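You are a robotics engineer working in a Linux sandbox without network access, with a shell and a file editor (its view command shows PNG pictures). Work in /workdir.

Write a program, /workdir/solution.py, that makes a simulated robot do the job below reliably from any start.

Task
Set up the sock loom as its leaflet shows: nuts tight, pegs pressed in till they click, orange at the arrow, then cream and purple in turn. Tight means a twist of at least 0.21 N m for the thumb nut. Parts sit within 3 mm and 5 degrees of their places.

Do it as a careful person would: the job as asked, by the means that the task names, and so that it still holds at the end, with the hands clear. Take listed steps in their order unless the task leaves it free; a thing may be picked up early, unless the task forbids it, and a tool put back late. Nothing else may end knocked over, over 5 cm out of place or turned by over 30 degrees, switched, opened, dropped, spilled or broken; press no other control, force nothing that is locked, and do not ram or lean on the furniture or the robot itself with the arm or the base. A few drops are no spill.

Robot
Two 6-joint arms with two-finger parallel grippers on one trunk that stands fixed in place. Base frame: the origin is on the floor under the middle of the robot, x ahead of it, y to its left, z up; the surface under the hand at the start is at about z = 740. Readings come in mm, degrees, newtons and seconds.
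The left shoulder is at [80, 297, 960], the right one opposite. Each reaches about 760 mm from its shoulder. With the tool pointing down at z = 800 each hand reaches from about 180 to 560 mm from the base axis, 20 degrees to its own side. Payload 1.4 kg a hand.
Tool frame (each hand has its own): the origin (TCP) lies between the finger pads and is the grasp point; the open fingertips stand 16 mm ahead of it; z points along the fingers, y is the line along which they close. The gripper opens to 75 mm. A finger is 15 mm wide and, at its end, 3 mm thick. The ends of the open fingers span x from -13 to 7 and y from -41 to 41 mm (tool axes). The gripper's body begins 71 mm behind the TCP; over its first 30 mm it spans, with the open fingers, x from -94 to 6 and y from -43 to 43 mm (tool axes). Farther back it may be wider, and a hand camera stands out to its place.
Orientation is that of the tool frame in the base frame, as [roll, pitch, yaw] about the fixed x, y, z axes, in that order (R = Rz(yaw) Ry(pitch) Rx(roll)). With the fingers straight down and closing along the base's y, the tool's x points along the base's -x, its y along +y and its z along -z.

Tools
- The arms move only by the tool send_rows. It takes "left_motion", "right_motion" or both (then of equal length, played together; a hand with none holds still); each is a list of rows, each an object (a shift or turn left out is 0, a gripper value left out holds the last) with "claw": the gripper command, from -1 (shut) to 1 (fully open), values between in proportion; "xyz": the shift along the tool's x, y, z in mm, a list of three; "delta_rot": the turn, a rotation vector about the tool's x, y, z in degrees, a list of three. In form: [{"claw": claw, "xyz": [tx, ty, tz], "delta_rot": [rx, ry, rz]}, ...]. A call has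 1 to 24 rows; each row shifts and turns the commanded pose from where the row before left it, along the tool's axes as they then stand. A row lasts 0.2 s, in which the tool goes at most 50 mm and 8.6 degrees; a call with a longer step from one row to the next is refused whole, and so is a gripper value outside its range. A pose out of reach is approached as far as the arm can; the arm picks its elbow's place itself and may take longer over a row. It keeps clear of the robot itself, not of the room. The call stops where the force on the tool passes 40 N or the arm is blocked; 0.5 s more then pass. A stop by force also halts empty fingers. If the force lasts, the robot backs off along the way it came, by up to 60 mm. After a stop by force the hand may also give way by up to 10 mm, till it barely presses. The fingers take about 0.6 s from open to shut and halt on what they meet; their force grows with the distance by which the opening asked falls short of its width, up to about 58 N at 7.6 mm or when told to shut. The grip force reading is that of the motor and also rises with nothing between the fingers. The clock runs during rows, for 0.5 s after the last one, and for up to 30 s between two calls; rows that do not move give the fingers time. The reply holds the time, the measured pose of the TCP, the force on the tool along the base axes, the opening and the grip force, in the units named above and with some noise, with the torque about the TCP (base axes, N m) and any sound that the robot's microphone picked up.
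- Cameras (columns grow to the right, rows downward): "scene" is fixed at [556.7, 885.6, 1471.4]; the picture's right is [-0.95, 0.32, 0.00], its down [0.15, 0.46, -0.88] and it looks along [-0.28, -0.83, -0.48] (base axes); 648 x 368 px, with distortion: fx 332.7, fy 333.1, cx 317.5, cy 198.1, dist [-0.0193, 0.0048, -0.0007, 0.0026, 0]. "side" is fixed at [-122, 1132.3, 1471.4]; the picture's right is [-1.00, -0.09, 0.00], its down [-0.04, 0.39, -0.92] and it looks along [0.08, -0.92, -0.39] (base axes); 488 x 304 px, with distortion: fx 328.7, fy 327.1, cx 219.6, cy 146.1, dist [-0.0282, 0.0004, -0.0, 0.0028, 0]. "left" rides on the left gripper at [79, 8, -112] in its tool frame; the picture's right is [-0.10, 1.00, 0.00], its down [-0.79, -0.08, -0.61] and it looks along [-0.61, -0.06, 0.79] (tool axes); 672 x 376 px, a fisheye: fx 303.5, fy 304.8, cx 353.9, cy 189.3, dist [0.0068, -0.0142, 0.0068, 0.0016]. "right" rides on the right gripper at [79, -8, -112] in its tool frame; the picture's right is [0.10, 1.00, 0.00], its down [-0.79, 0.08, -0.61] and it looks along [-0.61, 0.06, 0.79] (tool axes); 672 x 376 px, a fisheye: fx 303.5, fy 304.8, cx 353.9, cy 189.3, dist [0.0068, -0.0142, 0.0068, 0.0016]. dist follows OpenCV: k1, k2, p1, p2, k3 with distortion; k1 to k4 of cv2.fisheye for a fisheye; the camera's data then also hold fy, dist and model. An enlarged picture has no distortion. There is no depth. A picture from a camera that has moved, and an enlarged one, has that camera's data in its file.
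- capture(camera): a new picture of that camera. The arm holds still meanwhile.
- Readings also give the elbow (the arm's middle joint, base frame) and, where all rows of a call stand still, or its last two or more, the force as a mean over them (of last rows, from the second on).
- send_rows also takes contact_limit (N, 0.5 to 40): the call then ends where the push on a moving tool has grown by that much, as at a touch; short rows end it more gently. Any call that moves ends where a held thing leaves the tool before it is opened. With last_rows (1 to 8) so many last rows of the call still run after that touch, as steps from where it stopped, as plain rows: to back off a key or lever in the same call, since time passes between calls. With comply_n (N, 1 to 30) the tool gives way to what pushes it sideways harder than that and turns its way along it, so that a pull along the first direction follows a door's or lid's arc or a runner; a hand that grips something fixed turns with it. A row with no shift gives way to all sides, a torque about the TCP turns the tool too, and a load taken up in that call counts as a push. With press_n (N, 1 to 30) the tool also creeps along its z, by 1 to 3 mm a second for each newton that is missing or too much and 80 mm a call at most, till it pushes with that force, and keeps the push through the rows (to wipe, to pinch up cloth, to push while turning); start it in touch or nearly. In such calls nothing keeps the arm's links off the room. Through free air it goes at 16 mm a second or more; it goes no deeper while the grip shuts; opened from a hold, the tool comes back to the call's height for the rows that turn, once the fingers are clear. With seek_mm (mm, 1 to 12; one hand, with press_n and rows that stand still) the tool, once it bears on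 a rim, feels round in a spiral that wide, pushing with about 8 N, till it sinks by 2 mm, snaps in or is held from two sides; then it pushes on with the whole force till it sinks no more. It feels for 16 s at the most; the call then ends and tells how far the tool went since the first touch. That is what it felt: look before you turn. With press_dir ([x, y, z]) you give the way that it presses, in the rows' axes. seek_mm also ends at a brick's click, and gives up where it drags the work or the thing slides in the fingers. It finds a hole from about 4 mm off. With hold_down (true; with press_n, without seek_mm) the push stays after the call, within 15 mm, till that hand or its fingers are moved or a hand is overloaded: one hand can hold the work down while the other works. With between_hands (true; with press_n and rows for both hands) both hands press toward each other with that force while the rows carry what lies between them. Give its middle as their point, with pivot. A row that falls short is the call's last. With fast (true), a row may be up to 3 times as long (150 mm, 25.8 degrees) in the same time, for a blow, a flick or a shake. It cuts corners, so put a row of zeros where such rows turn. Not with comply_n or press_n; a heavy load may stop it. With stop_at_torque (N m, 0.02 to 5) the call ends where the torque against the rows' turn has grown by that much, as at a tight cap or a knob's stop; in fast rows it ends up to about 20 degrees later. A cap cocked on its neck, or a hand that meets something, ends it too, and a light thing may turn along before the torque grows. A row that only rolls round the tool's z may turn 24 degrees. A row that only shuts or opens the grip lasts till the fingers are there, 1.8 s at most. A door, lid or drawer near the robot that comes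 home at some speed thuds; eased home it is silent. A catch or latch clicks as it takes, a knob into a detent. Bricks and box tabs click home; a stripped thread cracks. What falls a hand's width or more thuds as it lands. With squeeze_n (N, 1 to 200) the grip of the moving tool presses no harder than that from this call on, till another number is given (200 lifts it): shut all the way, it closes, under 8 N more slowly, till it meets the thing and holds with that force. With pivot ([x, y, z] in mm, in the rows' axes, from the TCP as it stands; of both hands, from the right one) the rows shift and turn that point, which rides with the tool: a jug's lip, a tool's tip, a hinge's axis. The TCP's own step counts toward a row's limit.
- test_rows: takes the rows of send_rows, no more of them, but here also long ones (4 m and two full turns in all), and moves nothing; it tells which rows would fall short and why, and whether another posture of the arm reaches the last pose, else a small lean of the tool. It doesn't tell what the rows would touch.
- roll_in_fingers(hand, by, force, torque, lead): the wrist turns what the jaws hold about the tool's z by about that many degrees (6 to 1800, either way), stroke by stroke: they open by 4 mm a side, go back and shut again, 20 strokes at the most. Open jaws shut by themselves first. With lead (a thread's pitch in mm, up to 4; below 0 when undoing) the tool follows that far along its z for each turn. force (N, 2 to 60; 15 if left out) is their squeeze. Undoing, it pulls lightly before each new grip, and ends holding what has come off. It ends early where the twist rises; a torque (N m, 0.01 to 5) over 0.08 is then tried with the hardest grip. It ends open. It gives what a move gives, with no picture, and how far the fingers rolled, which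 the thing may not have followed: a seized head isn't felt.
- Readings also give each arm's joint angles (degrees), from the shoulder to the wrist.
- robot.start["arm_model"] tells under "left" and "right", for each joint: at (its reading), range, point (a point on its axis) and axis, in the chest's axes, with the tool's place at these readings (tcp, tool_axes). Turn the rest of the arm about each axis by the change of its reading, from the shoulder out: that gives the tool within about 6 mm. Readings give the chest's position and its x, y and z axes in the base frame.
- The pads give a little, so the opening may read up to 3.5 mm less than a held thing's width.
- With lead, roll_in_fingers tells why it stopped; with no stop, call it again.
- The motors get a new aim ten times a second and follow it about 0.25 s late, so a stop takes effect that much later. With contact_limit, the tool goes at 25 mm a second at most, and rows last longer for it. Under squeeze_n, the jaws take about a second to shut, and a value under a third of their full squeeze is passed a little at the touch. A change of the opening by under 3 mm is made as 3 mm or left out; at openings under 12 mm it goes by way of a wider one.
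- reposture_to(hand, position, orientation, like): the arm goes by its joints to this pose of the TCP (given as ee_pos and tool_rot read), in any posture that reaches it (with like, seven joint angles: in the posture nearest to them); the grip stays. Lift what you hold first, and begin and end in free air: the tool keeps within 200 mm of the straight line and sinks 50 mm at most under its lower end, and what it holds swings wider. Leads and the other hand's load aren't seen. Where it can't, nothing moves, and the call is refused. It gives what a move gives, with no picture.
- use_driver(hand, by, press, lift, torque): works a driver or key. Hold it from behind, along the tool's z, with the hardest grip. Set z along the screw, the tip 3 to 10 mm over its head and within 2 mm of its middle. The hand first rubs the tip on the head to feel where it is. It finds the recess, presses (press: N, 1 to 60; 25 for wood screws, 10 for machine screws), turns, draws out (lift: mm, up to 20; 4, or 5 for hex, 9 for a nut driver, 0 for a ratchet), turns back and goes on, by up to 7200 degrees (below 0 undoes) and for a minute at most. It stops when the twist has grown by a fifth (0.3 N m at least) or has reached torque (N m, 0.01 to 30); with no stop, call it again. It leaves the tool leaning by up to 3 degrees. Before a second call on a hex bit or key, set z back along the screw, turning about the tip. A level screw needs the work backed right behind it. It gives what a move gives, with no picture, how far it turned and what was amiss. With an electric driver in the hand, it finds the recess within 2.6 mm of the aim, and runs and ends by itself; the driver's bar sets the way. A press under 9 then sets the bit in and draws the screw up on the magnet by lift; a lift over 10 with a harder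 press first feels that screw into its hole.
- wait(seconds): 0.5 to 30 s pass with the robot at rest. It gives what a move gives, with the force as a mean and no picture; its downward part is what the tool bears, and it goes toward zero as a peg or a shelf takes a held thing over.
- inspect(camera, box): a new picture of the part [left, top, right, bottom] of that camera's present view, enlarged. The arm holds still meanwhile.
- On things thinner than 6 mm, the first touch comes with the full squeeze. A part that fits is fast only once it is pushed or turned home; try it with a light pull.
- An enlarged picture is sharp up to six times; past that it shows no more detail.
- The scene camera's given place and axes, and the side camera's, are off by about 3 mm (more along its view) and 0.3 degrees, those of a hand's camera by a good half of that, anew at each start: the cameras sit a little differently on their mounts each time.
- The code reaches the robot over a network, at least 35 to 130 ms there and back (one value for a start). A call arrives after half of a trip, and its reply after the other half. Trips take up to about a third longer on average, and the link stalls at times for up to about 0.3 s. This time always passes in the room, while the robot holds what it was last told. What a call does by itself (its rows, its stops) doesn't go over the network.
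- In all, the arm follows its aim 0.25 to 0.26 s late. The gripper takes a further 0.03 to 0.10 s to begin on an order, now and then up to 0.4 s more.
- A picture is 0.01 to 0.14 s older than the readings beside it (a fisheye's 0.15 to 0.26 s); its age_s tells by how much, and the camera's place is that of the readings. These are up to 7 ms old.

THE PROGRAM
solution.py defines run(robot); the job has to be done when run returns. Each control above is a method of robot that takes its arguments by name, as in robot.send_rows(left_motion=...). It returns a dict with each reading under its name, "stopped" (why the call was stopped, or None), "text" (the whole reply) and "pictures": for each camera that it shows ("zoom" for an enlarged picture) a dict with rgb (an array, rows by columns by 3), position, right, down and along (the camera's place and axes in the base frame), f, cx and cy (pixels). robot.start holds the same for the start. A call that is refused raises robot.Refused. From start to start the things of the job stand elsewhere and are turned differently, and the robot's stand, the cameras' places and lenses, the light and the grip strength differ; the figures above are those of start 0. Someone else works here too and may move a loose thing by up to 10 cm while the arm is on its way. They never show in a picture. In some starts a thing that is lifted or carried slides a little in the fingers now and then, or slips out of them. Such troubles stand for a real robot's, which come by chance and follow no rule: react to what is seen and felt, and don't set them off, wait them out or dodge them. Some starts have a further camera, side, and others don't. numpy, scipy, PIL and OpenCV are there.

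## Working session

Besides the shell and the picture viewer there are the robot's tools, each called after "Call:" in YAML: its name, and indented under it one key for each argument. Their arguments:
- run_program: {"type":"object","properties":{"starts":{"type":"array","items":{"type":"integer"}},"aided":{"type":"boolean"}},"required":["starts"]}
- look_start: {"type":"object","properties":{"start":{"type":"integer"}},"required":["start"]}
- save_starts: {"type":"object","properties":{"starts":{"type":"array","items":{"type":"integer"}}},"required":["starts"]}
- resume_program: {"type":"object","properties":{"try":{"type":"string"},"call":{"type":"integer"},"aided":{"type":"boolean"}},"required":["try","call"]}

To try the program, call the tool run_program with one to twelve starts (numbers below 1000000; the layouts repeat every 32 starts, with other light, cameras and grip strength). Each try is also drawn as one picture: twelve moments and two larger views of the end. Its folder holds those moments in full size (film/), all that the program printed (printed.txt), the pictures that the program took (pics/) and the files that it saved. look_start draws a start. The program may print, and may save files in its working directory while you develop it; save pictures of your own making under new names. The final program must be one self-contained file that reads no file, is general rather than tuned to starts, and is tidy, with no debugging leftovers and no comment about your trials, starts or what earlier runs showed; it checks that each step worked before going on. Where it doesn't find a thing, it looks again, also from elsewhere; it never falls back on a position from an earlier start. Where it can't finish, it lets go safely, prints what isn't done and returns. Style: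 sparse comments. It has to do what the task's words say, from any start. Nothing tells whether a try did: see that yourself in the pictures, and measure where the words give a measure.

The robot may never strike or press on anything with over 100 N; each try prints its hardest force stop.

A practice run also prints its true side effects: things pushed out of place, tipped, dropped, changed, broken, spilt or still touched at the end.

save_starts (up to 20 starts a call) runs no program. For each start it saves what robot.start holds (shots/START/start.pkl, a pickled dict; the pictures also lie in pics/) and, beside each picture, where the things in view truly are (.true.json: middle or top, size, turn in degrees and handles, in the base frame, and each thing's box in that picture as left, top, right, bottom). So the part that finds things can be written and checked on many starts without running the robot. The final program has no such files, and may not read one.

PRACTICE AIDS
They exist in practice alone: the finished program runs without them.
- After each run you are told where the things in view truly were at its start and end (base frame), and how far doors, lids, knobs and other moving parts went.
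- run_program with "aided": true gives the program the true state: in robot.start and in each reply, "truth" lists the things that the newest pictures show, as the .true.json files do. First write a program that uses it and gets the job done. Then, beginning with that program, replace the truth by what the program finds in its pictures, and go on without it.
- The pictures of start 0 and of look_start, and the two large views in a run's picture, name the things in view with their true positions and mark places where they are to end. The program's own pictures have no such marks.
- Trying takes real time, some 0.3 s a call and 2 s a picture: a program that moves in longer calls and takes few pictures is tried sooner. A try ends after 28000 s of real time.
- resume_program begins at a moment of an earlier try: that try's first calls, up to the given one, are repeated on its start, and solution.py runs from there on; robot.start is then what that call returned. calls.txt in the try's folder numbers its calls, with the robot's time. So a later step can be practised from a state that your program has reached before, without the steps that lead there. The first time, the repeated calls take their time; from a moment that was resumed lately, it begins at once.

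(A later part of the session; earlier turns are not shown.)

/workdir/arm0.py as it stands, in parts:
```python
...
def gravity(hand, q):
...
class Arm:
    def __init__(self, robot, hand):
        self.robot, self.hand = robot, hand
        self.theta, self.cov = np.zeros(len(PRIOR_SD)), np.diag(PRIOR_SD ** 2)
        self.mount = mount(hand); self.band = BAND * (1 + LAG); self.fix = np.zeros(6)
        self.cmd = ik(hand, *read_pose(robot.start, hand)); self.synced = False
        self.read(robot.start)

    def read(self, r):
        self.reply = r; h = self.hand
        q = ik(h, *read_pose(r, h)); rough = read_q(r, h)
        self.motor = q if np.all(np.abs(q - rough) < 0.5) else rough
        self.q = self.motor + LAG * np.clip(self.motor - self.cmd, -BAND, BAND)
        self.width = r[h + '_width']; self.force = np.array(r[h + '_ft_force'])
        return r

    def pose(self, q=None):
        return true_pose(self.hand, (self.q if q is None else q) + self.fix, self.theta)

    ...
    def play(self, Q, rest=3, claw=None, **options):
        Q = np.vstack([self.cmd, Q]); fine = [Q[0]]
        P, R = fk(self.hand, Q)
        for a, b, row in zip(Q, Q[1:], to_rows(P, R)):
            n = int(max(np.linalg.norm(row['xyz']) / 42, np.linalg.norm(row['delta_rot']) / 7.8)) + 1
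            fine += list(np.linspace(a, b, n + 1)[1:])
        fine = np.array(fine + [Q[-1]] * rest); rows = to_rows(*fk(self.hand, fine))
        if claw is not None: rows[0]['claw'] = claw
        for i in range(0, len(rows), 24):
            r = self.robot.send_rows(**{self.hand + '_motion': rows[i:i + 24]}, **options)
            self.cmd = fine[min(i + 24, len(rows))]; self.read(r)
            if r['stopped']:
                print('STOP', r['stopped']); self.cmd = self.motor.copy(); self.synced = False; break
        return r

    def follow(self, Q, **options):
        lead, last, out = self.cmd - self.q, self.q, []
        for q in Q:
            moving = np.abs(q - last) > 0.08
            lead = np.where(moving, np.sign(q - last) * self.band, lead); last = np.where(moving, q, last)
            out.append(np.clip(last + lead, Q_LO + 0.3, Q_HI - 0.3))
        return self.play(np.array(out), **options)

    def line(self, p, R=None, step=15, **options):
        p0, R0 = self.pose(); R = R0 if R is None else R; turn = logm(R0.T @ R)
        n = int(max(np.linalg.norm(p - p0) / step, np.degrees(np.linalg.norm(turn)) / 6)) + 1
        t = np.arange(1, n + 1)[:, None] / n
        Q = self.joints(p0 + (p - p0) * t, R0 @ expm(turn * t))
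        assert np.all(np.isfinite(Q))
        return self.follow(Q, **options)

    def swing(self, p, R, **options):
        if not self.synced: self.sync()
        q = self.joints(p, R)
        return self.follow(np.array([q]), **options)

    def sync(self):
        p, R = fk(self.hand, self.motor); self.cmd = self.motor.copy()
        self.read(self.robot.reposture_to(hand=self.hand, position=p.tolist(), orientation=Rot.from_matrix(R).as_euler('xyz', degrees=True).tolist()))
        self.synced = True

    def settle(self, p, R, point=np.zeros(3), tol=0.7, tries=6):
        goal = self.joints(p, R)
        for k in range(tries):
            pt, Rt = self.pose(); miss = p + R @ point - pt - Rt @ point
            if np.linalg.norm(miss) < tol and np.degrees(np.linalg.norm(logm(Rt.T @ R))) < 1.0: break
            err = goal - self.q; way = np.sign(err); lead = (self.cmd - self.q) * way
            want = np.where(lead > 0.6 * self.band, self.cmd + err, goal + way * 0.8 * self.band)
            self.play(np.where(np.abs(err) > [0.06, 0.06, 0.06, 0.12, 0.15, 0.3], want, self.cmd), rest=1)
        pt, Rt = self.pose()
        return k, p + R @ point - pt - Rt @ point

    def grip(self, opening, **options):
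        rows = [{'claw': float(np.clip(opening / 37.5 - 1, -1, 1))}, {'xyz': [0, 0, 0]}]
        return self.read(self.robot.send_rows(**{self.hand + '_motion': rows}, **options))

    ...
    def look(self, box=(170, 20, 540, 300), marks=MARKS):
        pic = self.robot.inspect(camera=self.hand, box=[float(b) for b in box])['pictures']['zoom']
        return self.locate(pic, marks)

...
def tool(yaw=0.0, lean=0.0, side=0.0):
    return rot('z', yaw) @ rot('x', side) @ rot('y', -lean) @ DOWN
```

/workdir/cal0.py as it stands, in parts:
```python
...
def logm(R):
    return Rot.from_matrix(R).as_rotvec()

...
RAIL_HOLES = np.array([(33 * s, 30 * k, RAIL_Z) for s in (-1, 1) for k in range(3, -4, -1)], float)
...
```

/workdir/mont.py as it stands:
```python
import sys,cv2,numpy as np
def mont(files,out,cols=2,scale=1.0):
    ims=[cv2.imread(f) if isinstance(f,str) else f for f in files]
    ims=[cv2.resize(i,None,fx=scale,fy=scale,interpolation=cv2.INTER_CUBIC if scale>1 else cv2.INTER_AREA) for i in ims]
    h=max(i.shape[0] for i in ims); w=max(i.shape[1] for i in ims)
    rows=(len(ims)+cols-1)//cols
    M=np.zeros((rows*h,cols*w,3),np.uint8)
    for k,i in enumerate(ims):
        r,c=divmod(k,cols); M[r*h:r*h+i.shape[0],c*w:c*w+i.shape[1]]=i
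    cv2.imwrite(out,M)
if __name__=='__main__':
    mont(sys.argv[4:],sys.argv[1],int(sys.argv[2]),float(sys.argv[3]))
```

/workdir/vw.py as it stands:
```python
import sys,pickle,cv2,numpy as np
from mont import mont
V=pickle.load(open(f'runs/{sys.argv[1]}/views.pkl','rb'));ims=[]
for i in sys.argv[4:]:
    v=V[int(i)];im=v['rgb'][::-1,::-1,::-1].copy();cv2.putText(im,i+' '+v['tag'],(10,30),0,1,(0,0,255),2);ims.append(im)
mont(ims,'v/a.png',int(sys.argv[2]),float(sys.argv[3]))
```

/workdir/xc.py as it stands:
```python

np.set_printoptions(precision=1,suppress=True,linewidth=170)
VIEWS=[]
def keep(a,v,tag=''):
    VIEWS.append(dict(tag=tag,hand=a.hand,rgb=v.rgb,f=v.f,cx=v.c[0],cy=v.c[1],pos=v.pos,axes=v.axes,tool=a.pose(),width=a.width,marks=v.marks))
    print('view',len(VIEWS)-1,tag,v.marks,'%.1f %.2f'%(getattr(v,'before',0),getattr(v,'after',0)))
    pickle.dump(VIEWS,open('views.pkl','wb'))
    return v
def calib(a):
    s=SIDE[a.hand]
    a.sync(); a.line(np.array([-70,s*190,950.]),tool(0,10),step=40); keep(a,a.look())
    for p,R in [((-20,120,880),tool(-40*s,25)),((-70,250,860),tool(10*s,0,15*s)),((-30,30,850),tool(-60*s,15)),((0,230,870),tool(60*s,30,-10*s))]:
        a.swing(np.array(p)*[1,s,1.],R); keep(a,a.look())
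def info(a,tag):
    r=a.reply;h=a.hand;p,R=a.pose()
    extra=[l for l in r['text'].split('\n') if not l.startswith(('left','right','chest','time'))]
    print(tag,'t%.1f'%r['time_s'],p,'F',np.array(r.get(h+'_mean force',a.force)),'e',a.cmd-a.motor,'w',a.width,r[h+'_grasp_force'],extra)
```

```bash
cd /workdir; python3 vw.py 008_start0 5 0.45 8 9 11 12 13; python3 - <<'E'
import json
print(open('/workdir/runs/008_start0/calls.txt').read()[-300:])
E
```

```text
ows
21 34.4 s inspect
22 37.2 s send_rows
23 37.3 s inspect
24 39.6 s send_rows
25 39.7 s inspect
26 45.5 s wait
27 45.6 s inspect
28 47.2 s send_rows
29 50.9 s wait
30 51.0 s inspect
31 53.9 s send_rows
32 56.0 s send_rows
33 56.1 s inspect
34 58.9 s send_rows
35 60.3 s send_rows
36 60.4 s inspect
```

View /workdir/v/a.png

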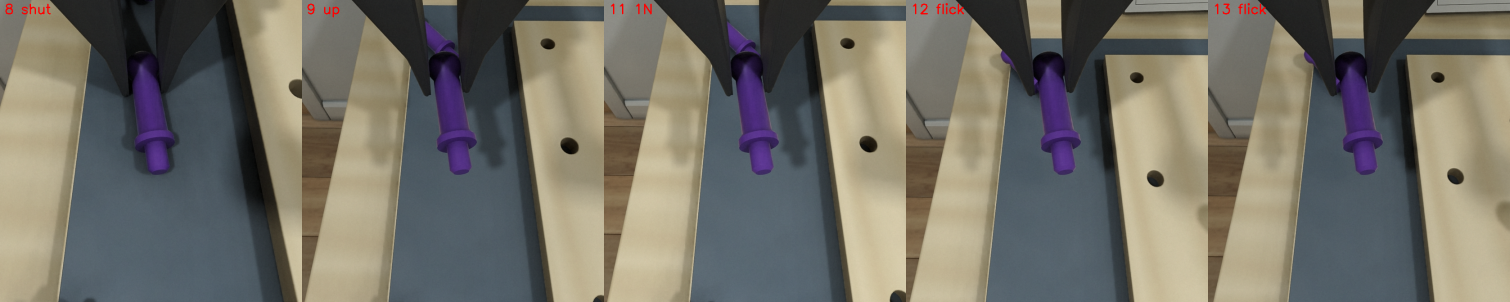

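```bash
cd /workdir
python3 - <<'E'
s=open('arm0.py').read()
i=s.index("    def settle(");j=s.index("    def grip(")
s=s[:i]+'''    def miss(self, p, R, point):
        pt, Rt = self.pose()
        return np.r_[p + R @ point - pt - Rt @ point, np.degrees(logm(R @ Rt.T))]

    def settle(self, p, R, point=np.zeros(3), tol=0.8, tries=6, weights=(1, 1, 1, 0.7, 0.7, 0.7)):
        w = np.array(weights, float)
        for k in range(tries):
            miss = self.miss(p, R, point) * w
            if np.linalg.norm(miss[:3]) < tol and np.linalg.norm(miss[3:]) < 1.5 * tol: break
            P, A = self.pose(self.q + np.vstack([np.zeros(6), np.eye(6) * 0.1])); P = P + A @ point
            J = np.hstack([P[1:] - P[0], np.degrees(logm(A[1:] @ A[0].T))]).T * 10 * w[:, None]
            lead = self.cmd - self.q; best = (miss @ miss, None)
            for used in SUBSETS:
                B = J * used; dq = np.linalg.solve(B.T @ B + 0.01 * np.eye(6), B.T @ miss)
                loaded = lead * np.sign(dq) > 0.55 * self.band
                cost = np.sum((miss - J @ dq) ** 2) + np.sum((B * JITTER * np.where(loaded, 1.0, 1.5)) ** 2)
                if cost < best[0]: best = (cost, dq, used, loaded)
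            if best[1] is None: break
            _, dq, used, loaded = best
            edge = np.where(dq > 0, self.edge[1], self.edge[0])
            edge = np.where(loaded, np.where(np.abs(dq) < 0.6, lead, (lead + edge) / 2), edge)
            n = int(np.abs(J @ dq)[:3].max() / 6) + 1
            t = np.arange(1, n + 1)[:, None] / n
            self.play(np.where(used, self.q + edge + dq * t, self.cmd), rest=2)
            if DEBUG: print('   nudge', used * 1, dq.round(2), '->', self.miss(p, R, point))
        return k, self.miss(p, R, point)

'''+s[j:]
s=s.replace("SLOP = ","DEBUG = 0\nJITTER = np.array([0.1, 0.13, 0.13, 0.13, 0.15, 0.15])\nSUBSETS = [np.array([k >> j & 1 for j in range(6)], bool) for k in range(1, 64)]\nSLOP = ")
s=s.replace("self.fix = np.zeros(6)\n        self.cmd =","self.fix = np.zeros(6); self.edge = np.array([-self.band, self.band])\n        self.cmd =")
s=s.replace("""        Q = np.vstack([self.cmd, Q]); fine = [Q[0]]""","""        Q = np.vstack([self.cmd, Q]); fine = [Q[0]]; before = self.q""")
s=s.replace("""self.synced = False; break
        return r""","""self.synced = False; return r
        lead, moved = self.cmd - self.q, self.q - before
        for side, way in enumerate((-1, 1)):
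            seen = (moved * way > 0.25) & (lead * way > 0.4 * self.band) & (lead * way < 1.8 * self.band)
            self.edge[side] += 0.4 * seen * (lead - self.edge[side])
        return r""")
s=s.replace("np.abs(q - last) > 0.08","np.abs(q - last) > 0.15").replace("np.sign(q - last) * self.band, lead)","np.where(q > last, self.edge[1], self.edge[0]), lead)")
open('arm0.py','w').write(s)
E
cat > x4.py <<'E'
def run(robot):
    global DEBUG
    a=Arm(robot,'left'); calib(a)
    a.swing(np.array([0,90,860.]),tool(-20,60)); keep(a,a.look())
    DEBUG=1
    R=tool(-5,58); ball=np.array([-9,275,798]); pad=np.array([-2,0,7.])
    p=ball-R@pad
    a.grip(30);a.swing(p+[0,0,50],R); keep(a,a.look())
    a.line(p+[0,0,15],R); print(a.settle(p+[0,0,15],R,pad));print(a.settle(p,R,pad)); keep(a,a.look((290,90,420,230)),'at')
    a.grip(0); a.line(p+[0,0,50],R); keep(a,a.look((200,0,500,230)),'held')
    u=R.T@[0,0,-1]; tip=pad+45*u
    for hole,yaw in [(RAIL_HOLES[9],-25)]:
        R=tool(yaw,58); p=hole-R@tip
        a.swing(p+[0,0,40],R); keep(a,a.look((200,0,500,230)),'over hole')
        a.line(p+[0,0,12],R); print(a.settle(p+[0,0,12],R,tip));keep(a,a.look((200,0,500,230)),'over hole')
        print(a.settle(p+[0,0,2.5],R,tip)); info(a,'over');keep(a,a.look((290,20,420,200)),'over hole')
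        d=(a.pose()[1].T@[0,0,-1]).tolist()
        a.read(robot.send_rows(left_motion=[{'xyz':[0,0,0]}]*10,press_n=25,seek_mm=4,press_dir=d)); info(a,'seek')
        keep(a,a.look((290,20,420,200)),'pressed')
    a.cmd=a.motor.copy();a.grip(26); info(a,'open');  a.line(p+[0,0,50],R); a.sync(); keep(a,a.look((200,0,500,230)),'done')
E
cat kin.py cal0.py arm0.py xc.py x4.py > solution.py; python3 -c "import solution"
```

```text
(no output)
```

Call:
run_program:
  starts: [0]

```text
start 0: the program ran to its end; ended at 75 s after 48 calls; force stops 0; side effects: none; picture: runs/009_start0/film.png
truly, at the start (base frame, mm): loom bridge middle [257.0, 87.0, 757.0], turned 77.0 degrees; loom bridge middle [305.0, -237.0, 757.0], turned -90.0 degrees; thumb nut middle [315.0, -50.0, 758.0], turned -90.0 degrees; thumb nut middle [299.0, -102.0, 758.0], turned 110.0 degrees; loom peg middle [375.0, 328.0, 754.0], turned 88.0 degrees; loom peg middle [421.0, -482.0, 758.0], turned 11.0 degrees; loom peg middle [309.0, 139.0, 758.0], turned -177.0 degrees; loom peg middle [290.0, -312.0, 758.0], turned 176.0 degrees; loom peg middle [340.0, 268.0, 758.0], turned 76.0 degrees; loom peg middle [310.0, -447.0, 758.0], turned -99.0 degrees; loom peg middle [352.0, 151.0, 758.0], turned 109.0 degrees; loom peg middle [338.0, -336.0, 758.0], turned -95.0 degrees; loom peg middle [431.0, 185.0, 779.0], turned -90.0 degrees; loom peg middle [431.0, -365.0, 779.0], turned -90.0 degrees; loom peg middle [459.0, 291.0, 758.0], turned 96.0 degrees; loom peg middle [460.0, -458.0, 758.0], turned 142.0 degrees
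truly, at the end (base frame, mm): loom bridge middle [257.0, 87.0, 757.0], turned 77.0 degrees; loom bridge middle [305.0, -237.0, 757.0], turned -90.0 degrees; thumb nut middle [315.0, -50.0, 758.0], turned -90.0 degrees; thumb nut middle [299.0, -102.0, 758.0], turned 110.0 degrees; loom peg middle [375.0, 328.0, 754.0], turned 90.0 degrees; loom peg middle [421.0, -482.0, 758.0], turned 11.0 degrees; loom peg middle [309.0, 139.0, 758.0], turned -177.0 degrees; loom peg middle [290.0, -312.0, 758.0], turned 176.0 degrees; loom peg middle [340.0, 268.0, 758.0], turned 76.0 degrees; loom peg middle [310.0, -447.0, 758.0], turned -99.0 degrees; loom peg middle [352.0, 151.0, 758.0], turned 109.0 degrees; loom peg middle [338.0, -336.0, 758.0], turned -95.0 degrees; loom peg middle [483.0, -61.0, 792.0], turned -104.0 degrees; loom peg middle [431.0, -365.0, 779.0], turned -90.0 degrees; loom peg middle [459.0, 291.0, 758.0], turned 96.0 degrees; loom peg middle [460.0, -458.0, 758.0], turned 142.0 degrees
view 0  17 61.9 0.08
view 1  13 4.1 0.08
view 2  7 5.1 0.08
view 3  15 3.1 0.13
view 4  4 0.9 0.02
view 5  6 0.7 0.06
view 6  0 0.0 0.00
   nudge [0 0 0 1 0 1] [ 0.   0.   0.  -1.6  0.  -0.5] -> [ 0.4 -1.   1.8 -0.   0.1  0.3]
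   nudge [0 0 0 1 0 1] [ 0.   0.   0.  -0.4  0.   0.4] -> [-1.1  0.2  0.   0.6  0.7  0. ]
   nudge [0 0 0 0 0 1] [ 0.   0.   0.   0.   0.  -0.2] -> [-1.  -0.1 -0.1  0.7  0.8  0.1]
(3, array([-1. , -0.1, -0.1,  0.7,  0.8,  0.1]))
   nudge [0 1 0 1 0 1] [ 0.   3.8  0.  -2.9  0.   0.3] -> [ 0.2 -0.4  0.7  0.6 -0.  -0.1]
(1, array([ 0.2, -0.4,  0.7,  0.6, -0. , -0.1]))
view 7 at 0 0.0 0.00
view 8 held 3 2.1 0.05
view 9 over hole 5 2.4 0.06
   nudge [0 1 0 1 1 0] [ 0.   0.3  0.  -0.4  0.6  0. ] -> [ 0.3 -1.4  0.7 -0.4  0.1 -0.6]
   nudge [0 0 0 1 0 1] [ 0.   0.   0.  -0.2  0.   0.5] -> [ 0.3 -1.3  0.9 -0.2  0.  -0.8]
   nudge [0 0 0 1 0 1] [ 0.   0.   0.  -0.3  0.   0.3] -> [-1.3  1.1 -1.1  0.7  0.3 -1. ]
   nudge [0 0 0 1 0 0] [0.  0.  0.  0.4 0.  0. ] -> [-1.3  0.7 -0.9  0.7  0.3 -1.1]
   nudge [0 0 0 1 1 1] [ 0.   0.   0.   0.3 -0.5 -1. ] -> [ 1.3 -1.2  2.3 -0.3 -0.2 -0.3]
   nudge [0 0 0 1 0 1] [ 0.   0.   0.  -0.6  0.  -0.2] -> [ 0.1 -0.7  1.2 -0.3  0.4  0.2]
(5, array([ 0.1, -0.7,  1.2, -0.3,  0.4,  0.2]))
view 10 over hole 5 1.2 0.14
   nudge [0 1 0 1 0 1] [ 0.   1.3  0.  -1.3  0.   0.3] -> [ 2.2 -2.1  1.9 -0.9 -0.1  0.1]
   nudge [0 0 0 1 0 0] [ 0.   0.   0.  -0.8  0.   0. ] -> [ 0.8 -0.9  0.5 -0.3  0.1 -0. ]
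   nudge [0 0 0 1 0 0] [ 0.   0.   0.  -0.3  0.   0. ] -> [-0.8  1.4 -1.4  0.2  0.5  0. ]
   nudge [0 0 0 1 0 0] [0.  0.  0.  0.4 0.  0. ] -> [ 1.  -0.3  0.7 -0.3  0.1  0.1]
   nudge [0 0 0 1 0 0] [ 0.   0.   0.  -0.2  0.   0. ] -> [-0.4  0.9 -0.9  0.1  0.4  0. ]
   nudge [0 0 0 1 0 0] [0.  0.  0.  0.3 0.  0. ] -> [-0.4  1.1 -0.9  0.2  0.4  0.1]
(5, array([-0.4,  1.1, -0.9,  0.2,  0.4,  0.1]))
over t56.4 [ 26.8  32.  823.3] F [-0.4 -0.1  2.1] e [-0.3  1.3  0.3  1.2 -0.4  0.5] w 12.9 58.1 []
view 11 over hole 0 0.0 0.00
seek t69.8 [ 38.1  27.5 802.5] F [-1.7  2.1  9.1] e [-0.3 -5.3 -3.6 21.2 -2.1  0.2] w 13.2 58.0 ['the left tool went since the first touch: [8.8, -1.4, -7.5]']
view 12 pressed 0 0.0 0.00
open t71.2 [ 32.6  30.2 789.8] F [1.8 0.2 8.3] e [ 0.2 -0.4  0.2 -2.9  1.8 -0.7] w 26.3 0.0 []
view 13 done 3 2.1 0.08
```

```bash
cd /workdir && ls && wc -l *.py
```

```text
arm0.py
assoc.pkl
c1.py
c2.py
c3.py
c4.py
c5.py
c6.py
c7.py
c8.py
cal0.py
caldata.pkl
e1.py
e2.py
e3.py
k0.py
kin.py
mont.py
pics
runs
shots
solution.py
start0
truth.py
v
vw.py
x1.py
x2.py
x3.py
x4.py
xc.py
  172 arm0.py
   11 c1.py
   39 c2.py
   25 c3.py
   34 c4.py
   10 c5.py
   14 c6.py
   35 c7.py
   11 c8.py
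  109 cal0.py
   21 e1.py
   24 e2.py
   37 e3.py
   15 k0.py
   59 kin.py
   12 mont.py
  377 solution.py
   13 truth.py
    6 vw.py
   22 x1.py
   28 x2.py
   15 x3.py
   20 x4.py
   17 xc.py
 1126 total
```

```bash
cd /workdir && cat kin.py cal0.py
```

```text
import numpy as np, cv2, pickle
from scipy.spatial.transform import Rotation as Rot

SIDE = {'left': 1.0, 'right': -1.0}
Q_LO = np.array([-148., -88, 2, -88, 2, -118])
Q_HI = np.array([173., 118, 175, 88, 178, 118])
DOWN = np.diag([-1., 1, -1])

def rot(axis, deg):
    a = np.radians(np.asarray(deg, float)); c, s = np.cos(a), np.sin(a)
    R = np.zeros(a.shape + (3, 3)); i = 'xyz'.index(axis); j, k = (i + 1) % 3, (i + 2) % 3
    R[..., i, i] = 1; R[..., j, j] = c; R[..., k, k] = c; R[..., j, k] = -s; R[..., k, j] = s
    return R

def chain(hand, q):
    s = SIDE[hand]; q = np.asarray(q, float)
    B = rot('z', -s * q[..., 0])
    R1 = B @ rot('y', q[..., 1]); R2 = R1 @ rot('y', q[..., 2] - 90); R3 = R2 @ rot('y', q[..., 3] - 90)
    R4 = R3 @ rot('x', s * (q[..., 4] - 90)); R5 = R4 @ rot('z', s * q[..., 5]) @ DOWN
    base = np.array([60, 300 * s, 960.])
    sh = base + B @ [20., 0, 0]; el = sh + R1 @ [0, 0, 264.]; wp = el + R2 @ [245., 0, 60]
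    wc = wp + R3 @ [0, 0, -74.]
    return sh, el, wp, wc, wc + R5 @ [44., 0, 166.3], R5, (B, R1, R2, R3, R4)

def fk(hand, q):
    c = chain(hand, q)
    return c[4], c[5]

def ik(hand, p, R):
    s = SIDE[hand]
    w = p - R @ [44., 0, 166.3] - [60, 300 * s, 960.]
    yaw = np.degrees(np.arctan2(w[..., 1], w[..., 0]))
    L = rot('z', -yaw) @ R @ DOWN
    phi = np.arctan2(L[..., 0, 2], L[..., 2, 2]); a = np.degrees(-np.arcsin(np.clip(L[..., 1, 2], -1, 1)))
    b = np.degrees(np.arctan2(L[..., 1, 0], L[..., 1, 1]))
    x = np.hypot(w[..., 0], w[..., 1]) - 20 + 74 * np.sin(phi); z = w[..., 2] + 74 * np.cos(phi)
    l1, l2 = 264., np.hypot(245, 60); d = np.hypot(x, z)
    with np.errstate(invalid='ignore'):
        bend = np.degrees(np.arccos((d * d - l1 * l1 - l2 * l2) / (2 * l1 * l2)))
        q1 = np.degrees(np.arctan2(x, z) - np.arccos((d * d + l1 * l1 - l2 * l2) / (2 * l1 * d)))
    q2 = bend + np.degrees(np.arctan2(60, 245))
    return np.stack([-s * yaw, q1, q2, np.degrees(phi) - q1 - q2 + 180, 90 + s * a, s * b], -1)

def read_pose(r, h):
    return np.array(r[h + '_ee_pos'], float), Rot.from_euler('xyz', r[h + '_tool_rot'], degrees=True).as_matrix()
def read_q(r, h):
    return np.delete(np.array(r[h + '_joint angles'], float), 2)

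def rows_between(p0, R0, p1, R1, step=40, ang=7.5, nmin=1):
    rv = Rot.from_matrix(R0.T @ R1).as_rotvec()
    n = int(max(nmin, np.ceil(np.linalg.norm(p1 - p0) / step), np.ceil(np.degrees(np.linalg.norm(rv)) / ang)))
    return [{'xyz': ((R0 @ Rot.from_rotvec(rv * i / n).as_matrix()).T @ (p1 - p0) / n).tolist(), 'delta_rot': np.degrees(rv / n).tolist()} for i in range(n)]

def jac(hand, q):
    s = SIDE[hand]
    sh, el, wp, wc, p, R, (B, R1, R2, R3, R4) = chain(hand, q)
    axes = np.array([[0, 0, -s], B[:, 1], B[:, 1], B[:, 1], s * R3[:, 0], s * R4[:, 2]])
    pts = np.array([[60, 300 * s, 960], sh, el, wp, wc, wc])
    return np.vstack([np.cross(axes, p - pts).T, axes.T])

def unit(v):
    return np.asarray(v, float) / np.linalg.norm(v)

def expm(v):
    return Rot.from_rotvec(v).as_matrix()

def logm(R):
    return Rot.from_matrix(R).as_rotvec()

def mount(hand):
    s = SIDE[hand]
    axes = np.array([[-0.0975 * s, 0.9952, 0], [-0.7867, -0.077 * s, -0.6126], [-0.6097, -0.0597 * s, 0.7903]])
    return np.array([79.05, 7.77 * s, -112.4]), Rot.from_matrix(axes.T).as_matrix()

MAT_Z, RACK_Z, RAIL_Z = 751.0, 765.0, 773.0
RAIL_HOLES = np.array([(33 * s, 30 * k, RAIL_Z) for s in (-1, 1) for k in range(3, -4, -1)], float)
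RACK_HOLES = np.array([(x + 68 * k, s * y, RACK_Z) for s in (1, -1) for x, y in ((-145, 275), (-111, 320)) for k in range(4)], float)
MARKS = np.vstack([RAIL_HOLES, RACK_HOLES])

class View:
    def __init__(self, pic, pos, axes):
        self.rgb, self.f, self.c = pic['rgb'], pic['f'], np.array([pic['cx'], pic['cy']])
        self.pos, self.axes = pos, axes

    def project(self, P):
        X = (np.asarray(P, float) - self.pos) @ self.axes
        return X[..., :2] / np.maximum(X[..., 2:], 1e-2) * self.f + self.c

    def rays(self, uv):
        d = (np.asarray(uv, float) - self.c) / self.f
        return np.concatenate([d, np.ones(d.shape[:-1] + (1,))], -1) @ self.axes.T

    def on_plane(self, uv, z):
        d = self.rays(uv)
        return self.pos + d * ((z - self.pos[2]) / np.minimum(d[..., 2:], -1e-3))

def sample(img, uv):
    uv = np.asarray(uv, np.float32)
    flat = uv.reshape(-1, 2); n = len(flat); flat = np.pad(flat, ((0, -n % 512), (0, 0))).reshape(-1, 512, 2)
    out = cv2.remap(img, flat, None, cv2.INTER_LINEAR, borderMode=cv2.BORDER_REPLICATE)
    return out.reshape((-1,) + img.shape[2:])[:n].reshape(uv.shape[:-1] + img.shape[2:])

def dark_spots(view):
    g = cv2.GaussianBlur(view.rgb.astype(np.float32), (0, 0), 0.8); red = g[..., 0]
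    size = int(np.clip(14 * view.f / max(view.pos[2] - RAIL_Z, 90), 15, 101)) | 1
    ground = cv2.morphologyEx(red, cv2.MORPH_CLOSE, np.ones((size, size), np.uint8))
    spots = []
    t = np.linspace(0, 2 * np.pi, 24, endpoint=False)
    for level in (0.62, 0.75):
        for c in cv2.findContours((red < level * ground).astype(np.uint8), cv2.RETR_LIST, cv2.CHAIN_APPROX_NONE)[0]:
            area = cv2.contourArea(c)
            if not 15 < area < size * size or len(c) < 8: continue
            (x, y), (a, b), turn = cv2.fitEllipse(c)
            if abs(area / (np.pi * a * b / 4 + 1e-9) - 1) > 0.08 or a < 0.33 * b: continue
            if any(np.hypot(x - s[0], y - s[1]) < a / 2 for s in spots): continue
            pad = 3 + 0.08 * a
            ring = np.c_[(a / 2 + pad) * np.cos(t), (b / 2 + pad) * np.sin(t)] @ rot('z', turn)[:2, :2].T + [x, y]
            if ring.min() < 0 or np.any(ring.max(0) > np.array(red.shape[::-1]) - 1): continue
            col = sample(g, ring)
            if np.any(col[:, 0] < 0.93 * col[:, 2]) or col[:, 0].min() < 0.55 * np.median(col[:, 0]): continue
            spots.append((x, y, b))
    return np.array(spots).reshape(-1, 3)

def pixel_jacobian(f, pos, axes, P):
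    X = (P - pos) @ axes; z = np.maximum(X[:, 2], 30.0); uv = X[:, :2] / z[:, None]
    D = np.zeros((len(P), 2, 3)); D[:, 0, 0] = D[:, 1, 1] = 1; D[:, :, 2] = -uv
    D = (D * (f / z)[:, None, None]) @ axes.T
    return uv * f, np.concatenate([-D, np.cross(D, (P - pos)[:, None])], 2), X[:, 2]

def fit_camera(view, cov, P, uv, d=None, steps=3, noise=0.3):
    d = np.zeros(6) if d is None else d; info = np.linalg.inv(cov)
    for _ in range(steps):
        px, J, _ = pixel_jacobian(view.f, view.pos + d[:3], expm(d[3:]) @ view.axes, P)
        J = J.reshape(-1, 6) / noise; r = (uv - view.c - px).ravel() / noise
        post = np.linalg.inv(info + J.T @ J); step = post @ (J.T @ r - info @ d)
        step /= max(1.0, np.linalg.norm(step[3:]) / 0.2); d = d + step
    return d, post, np.sum((r - J @ step) ** 2) + d @ info @ d

def match_marks(view, cov, spots, marks):
    def gaps(d, post):
        px, J, depth = pixel_jacobian(view.f, view.pos + d[:3], expm(d[3:]) @ view.axes, marks)
        S = J @ post @ J.transpose(0, 2, 1); spread = np.sqrt(S[:, 0, 0] + S[:, 1, 1])
        S = S + np.eye(2) * (0.6 + 0.05 * spread)[:, None, None] ** 2
        r = spots[:, None, :2] - view.c - px
        m = np.einsum('ijk,jkl,ijl->ij', r, np.linalg.inv(S), r)
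        m[:, depth < 40] = 1e9
        return m, np.log(np.linalg.det(S))
    if not len(spots): return []
    first = gaps(np.zeros(6), cov)[0]
    seeds = np.argsort(-spots[:, 2] + 1e3 * (first.min(1) > 16))
    found = {}
    for i in seeds[::max(1, len(seeds) // 5)]:
        for j in np.nonzero(first[i] < 16)[0]:
            if any((i, j) in k for k in found): continue
            I, K, d = [i], [j], None
            while True:
                d, post, chi = fit_camera(view, cov, marks[K], spots[I, :2], d, 3 if len(I) < 3 else 1)
                if chi > 60 + 8 * len(I): break
                m, size = gaps(d, post); m[I] = 1e9; m[:, K] = 1e9
                cost = np.where(m < 14, m + size, np.inf)
                a, b = np.unravel_index(cost.argmin(), cost.shape)
                if not np.isfinite(cost[a, b]): break
                I.append(a); K.append(b)
            if chi > 60 + 8 * len(I): continue
            d, post, chi = fit_camera(view, cov, marks[K], spots[I, :2], d)
            score = 9 * len(I) - chi / 2 + (np.linalg.slogdet(post)[1] - np.linalg.slogdet(cov)[1]) / 2
            found[frozenset(zip(I, K))] = (score, I, K)
    return sorted(found.values(), key=lambda f: -f[0])
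```

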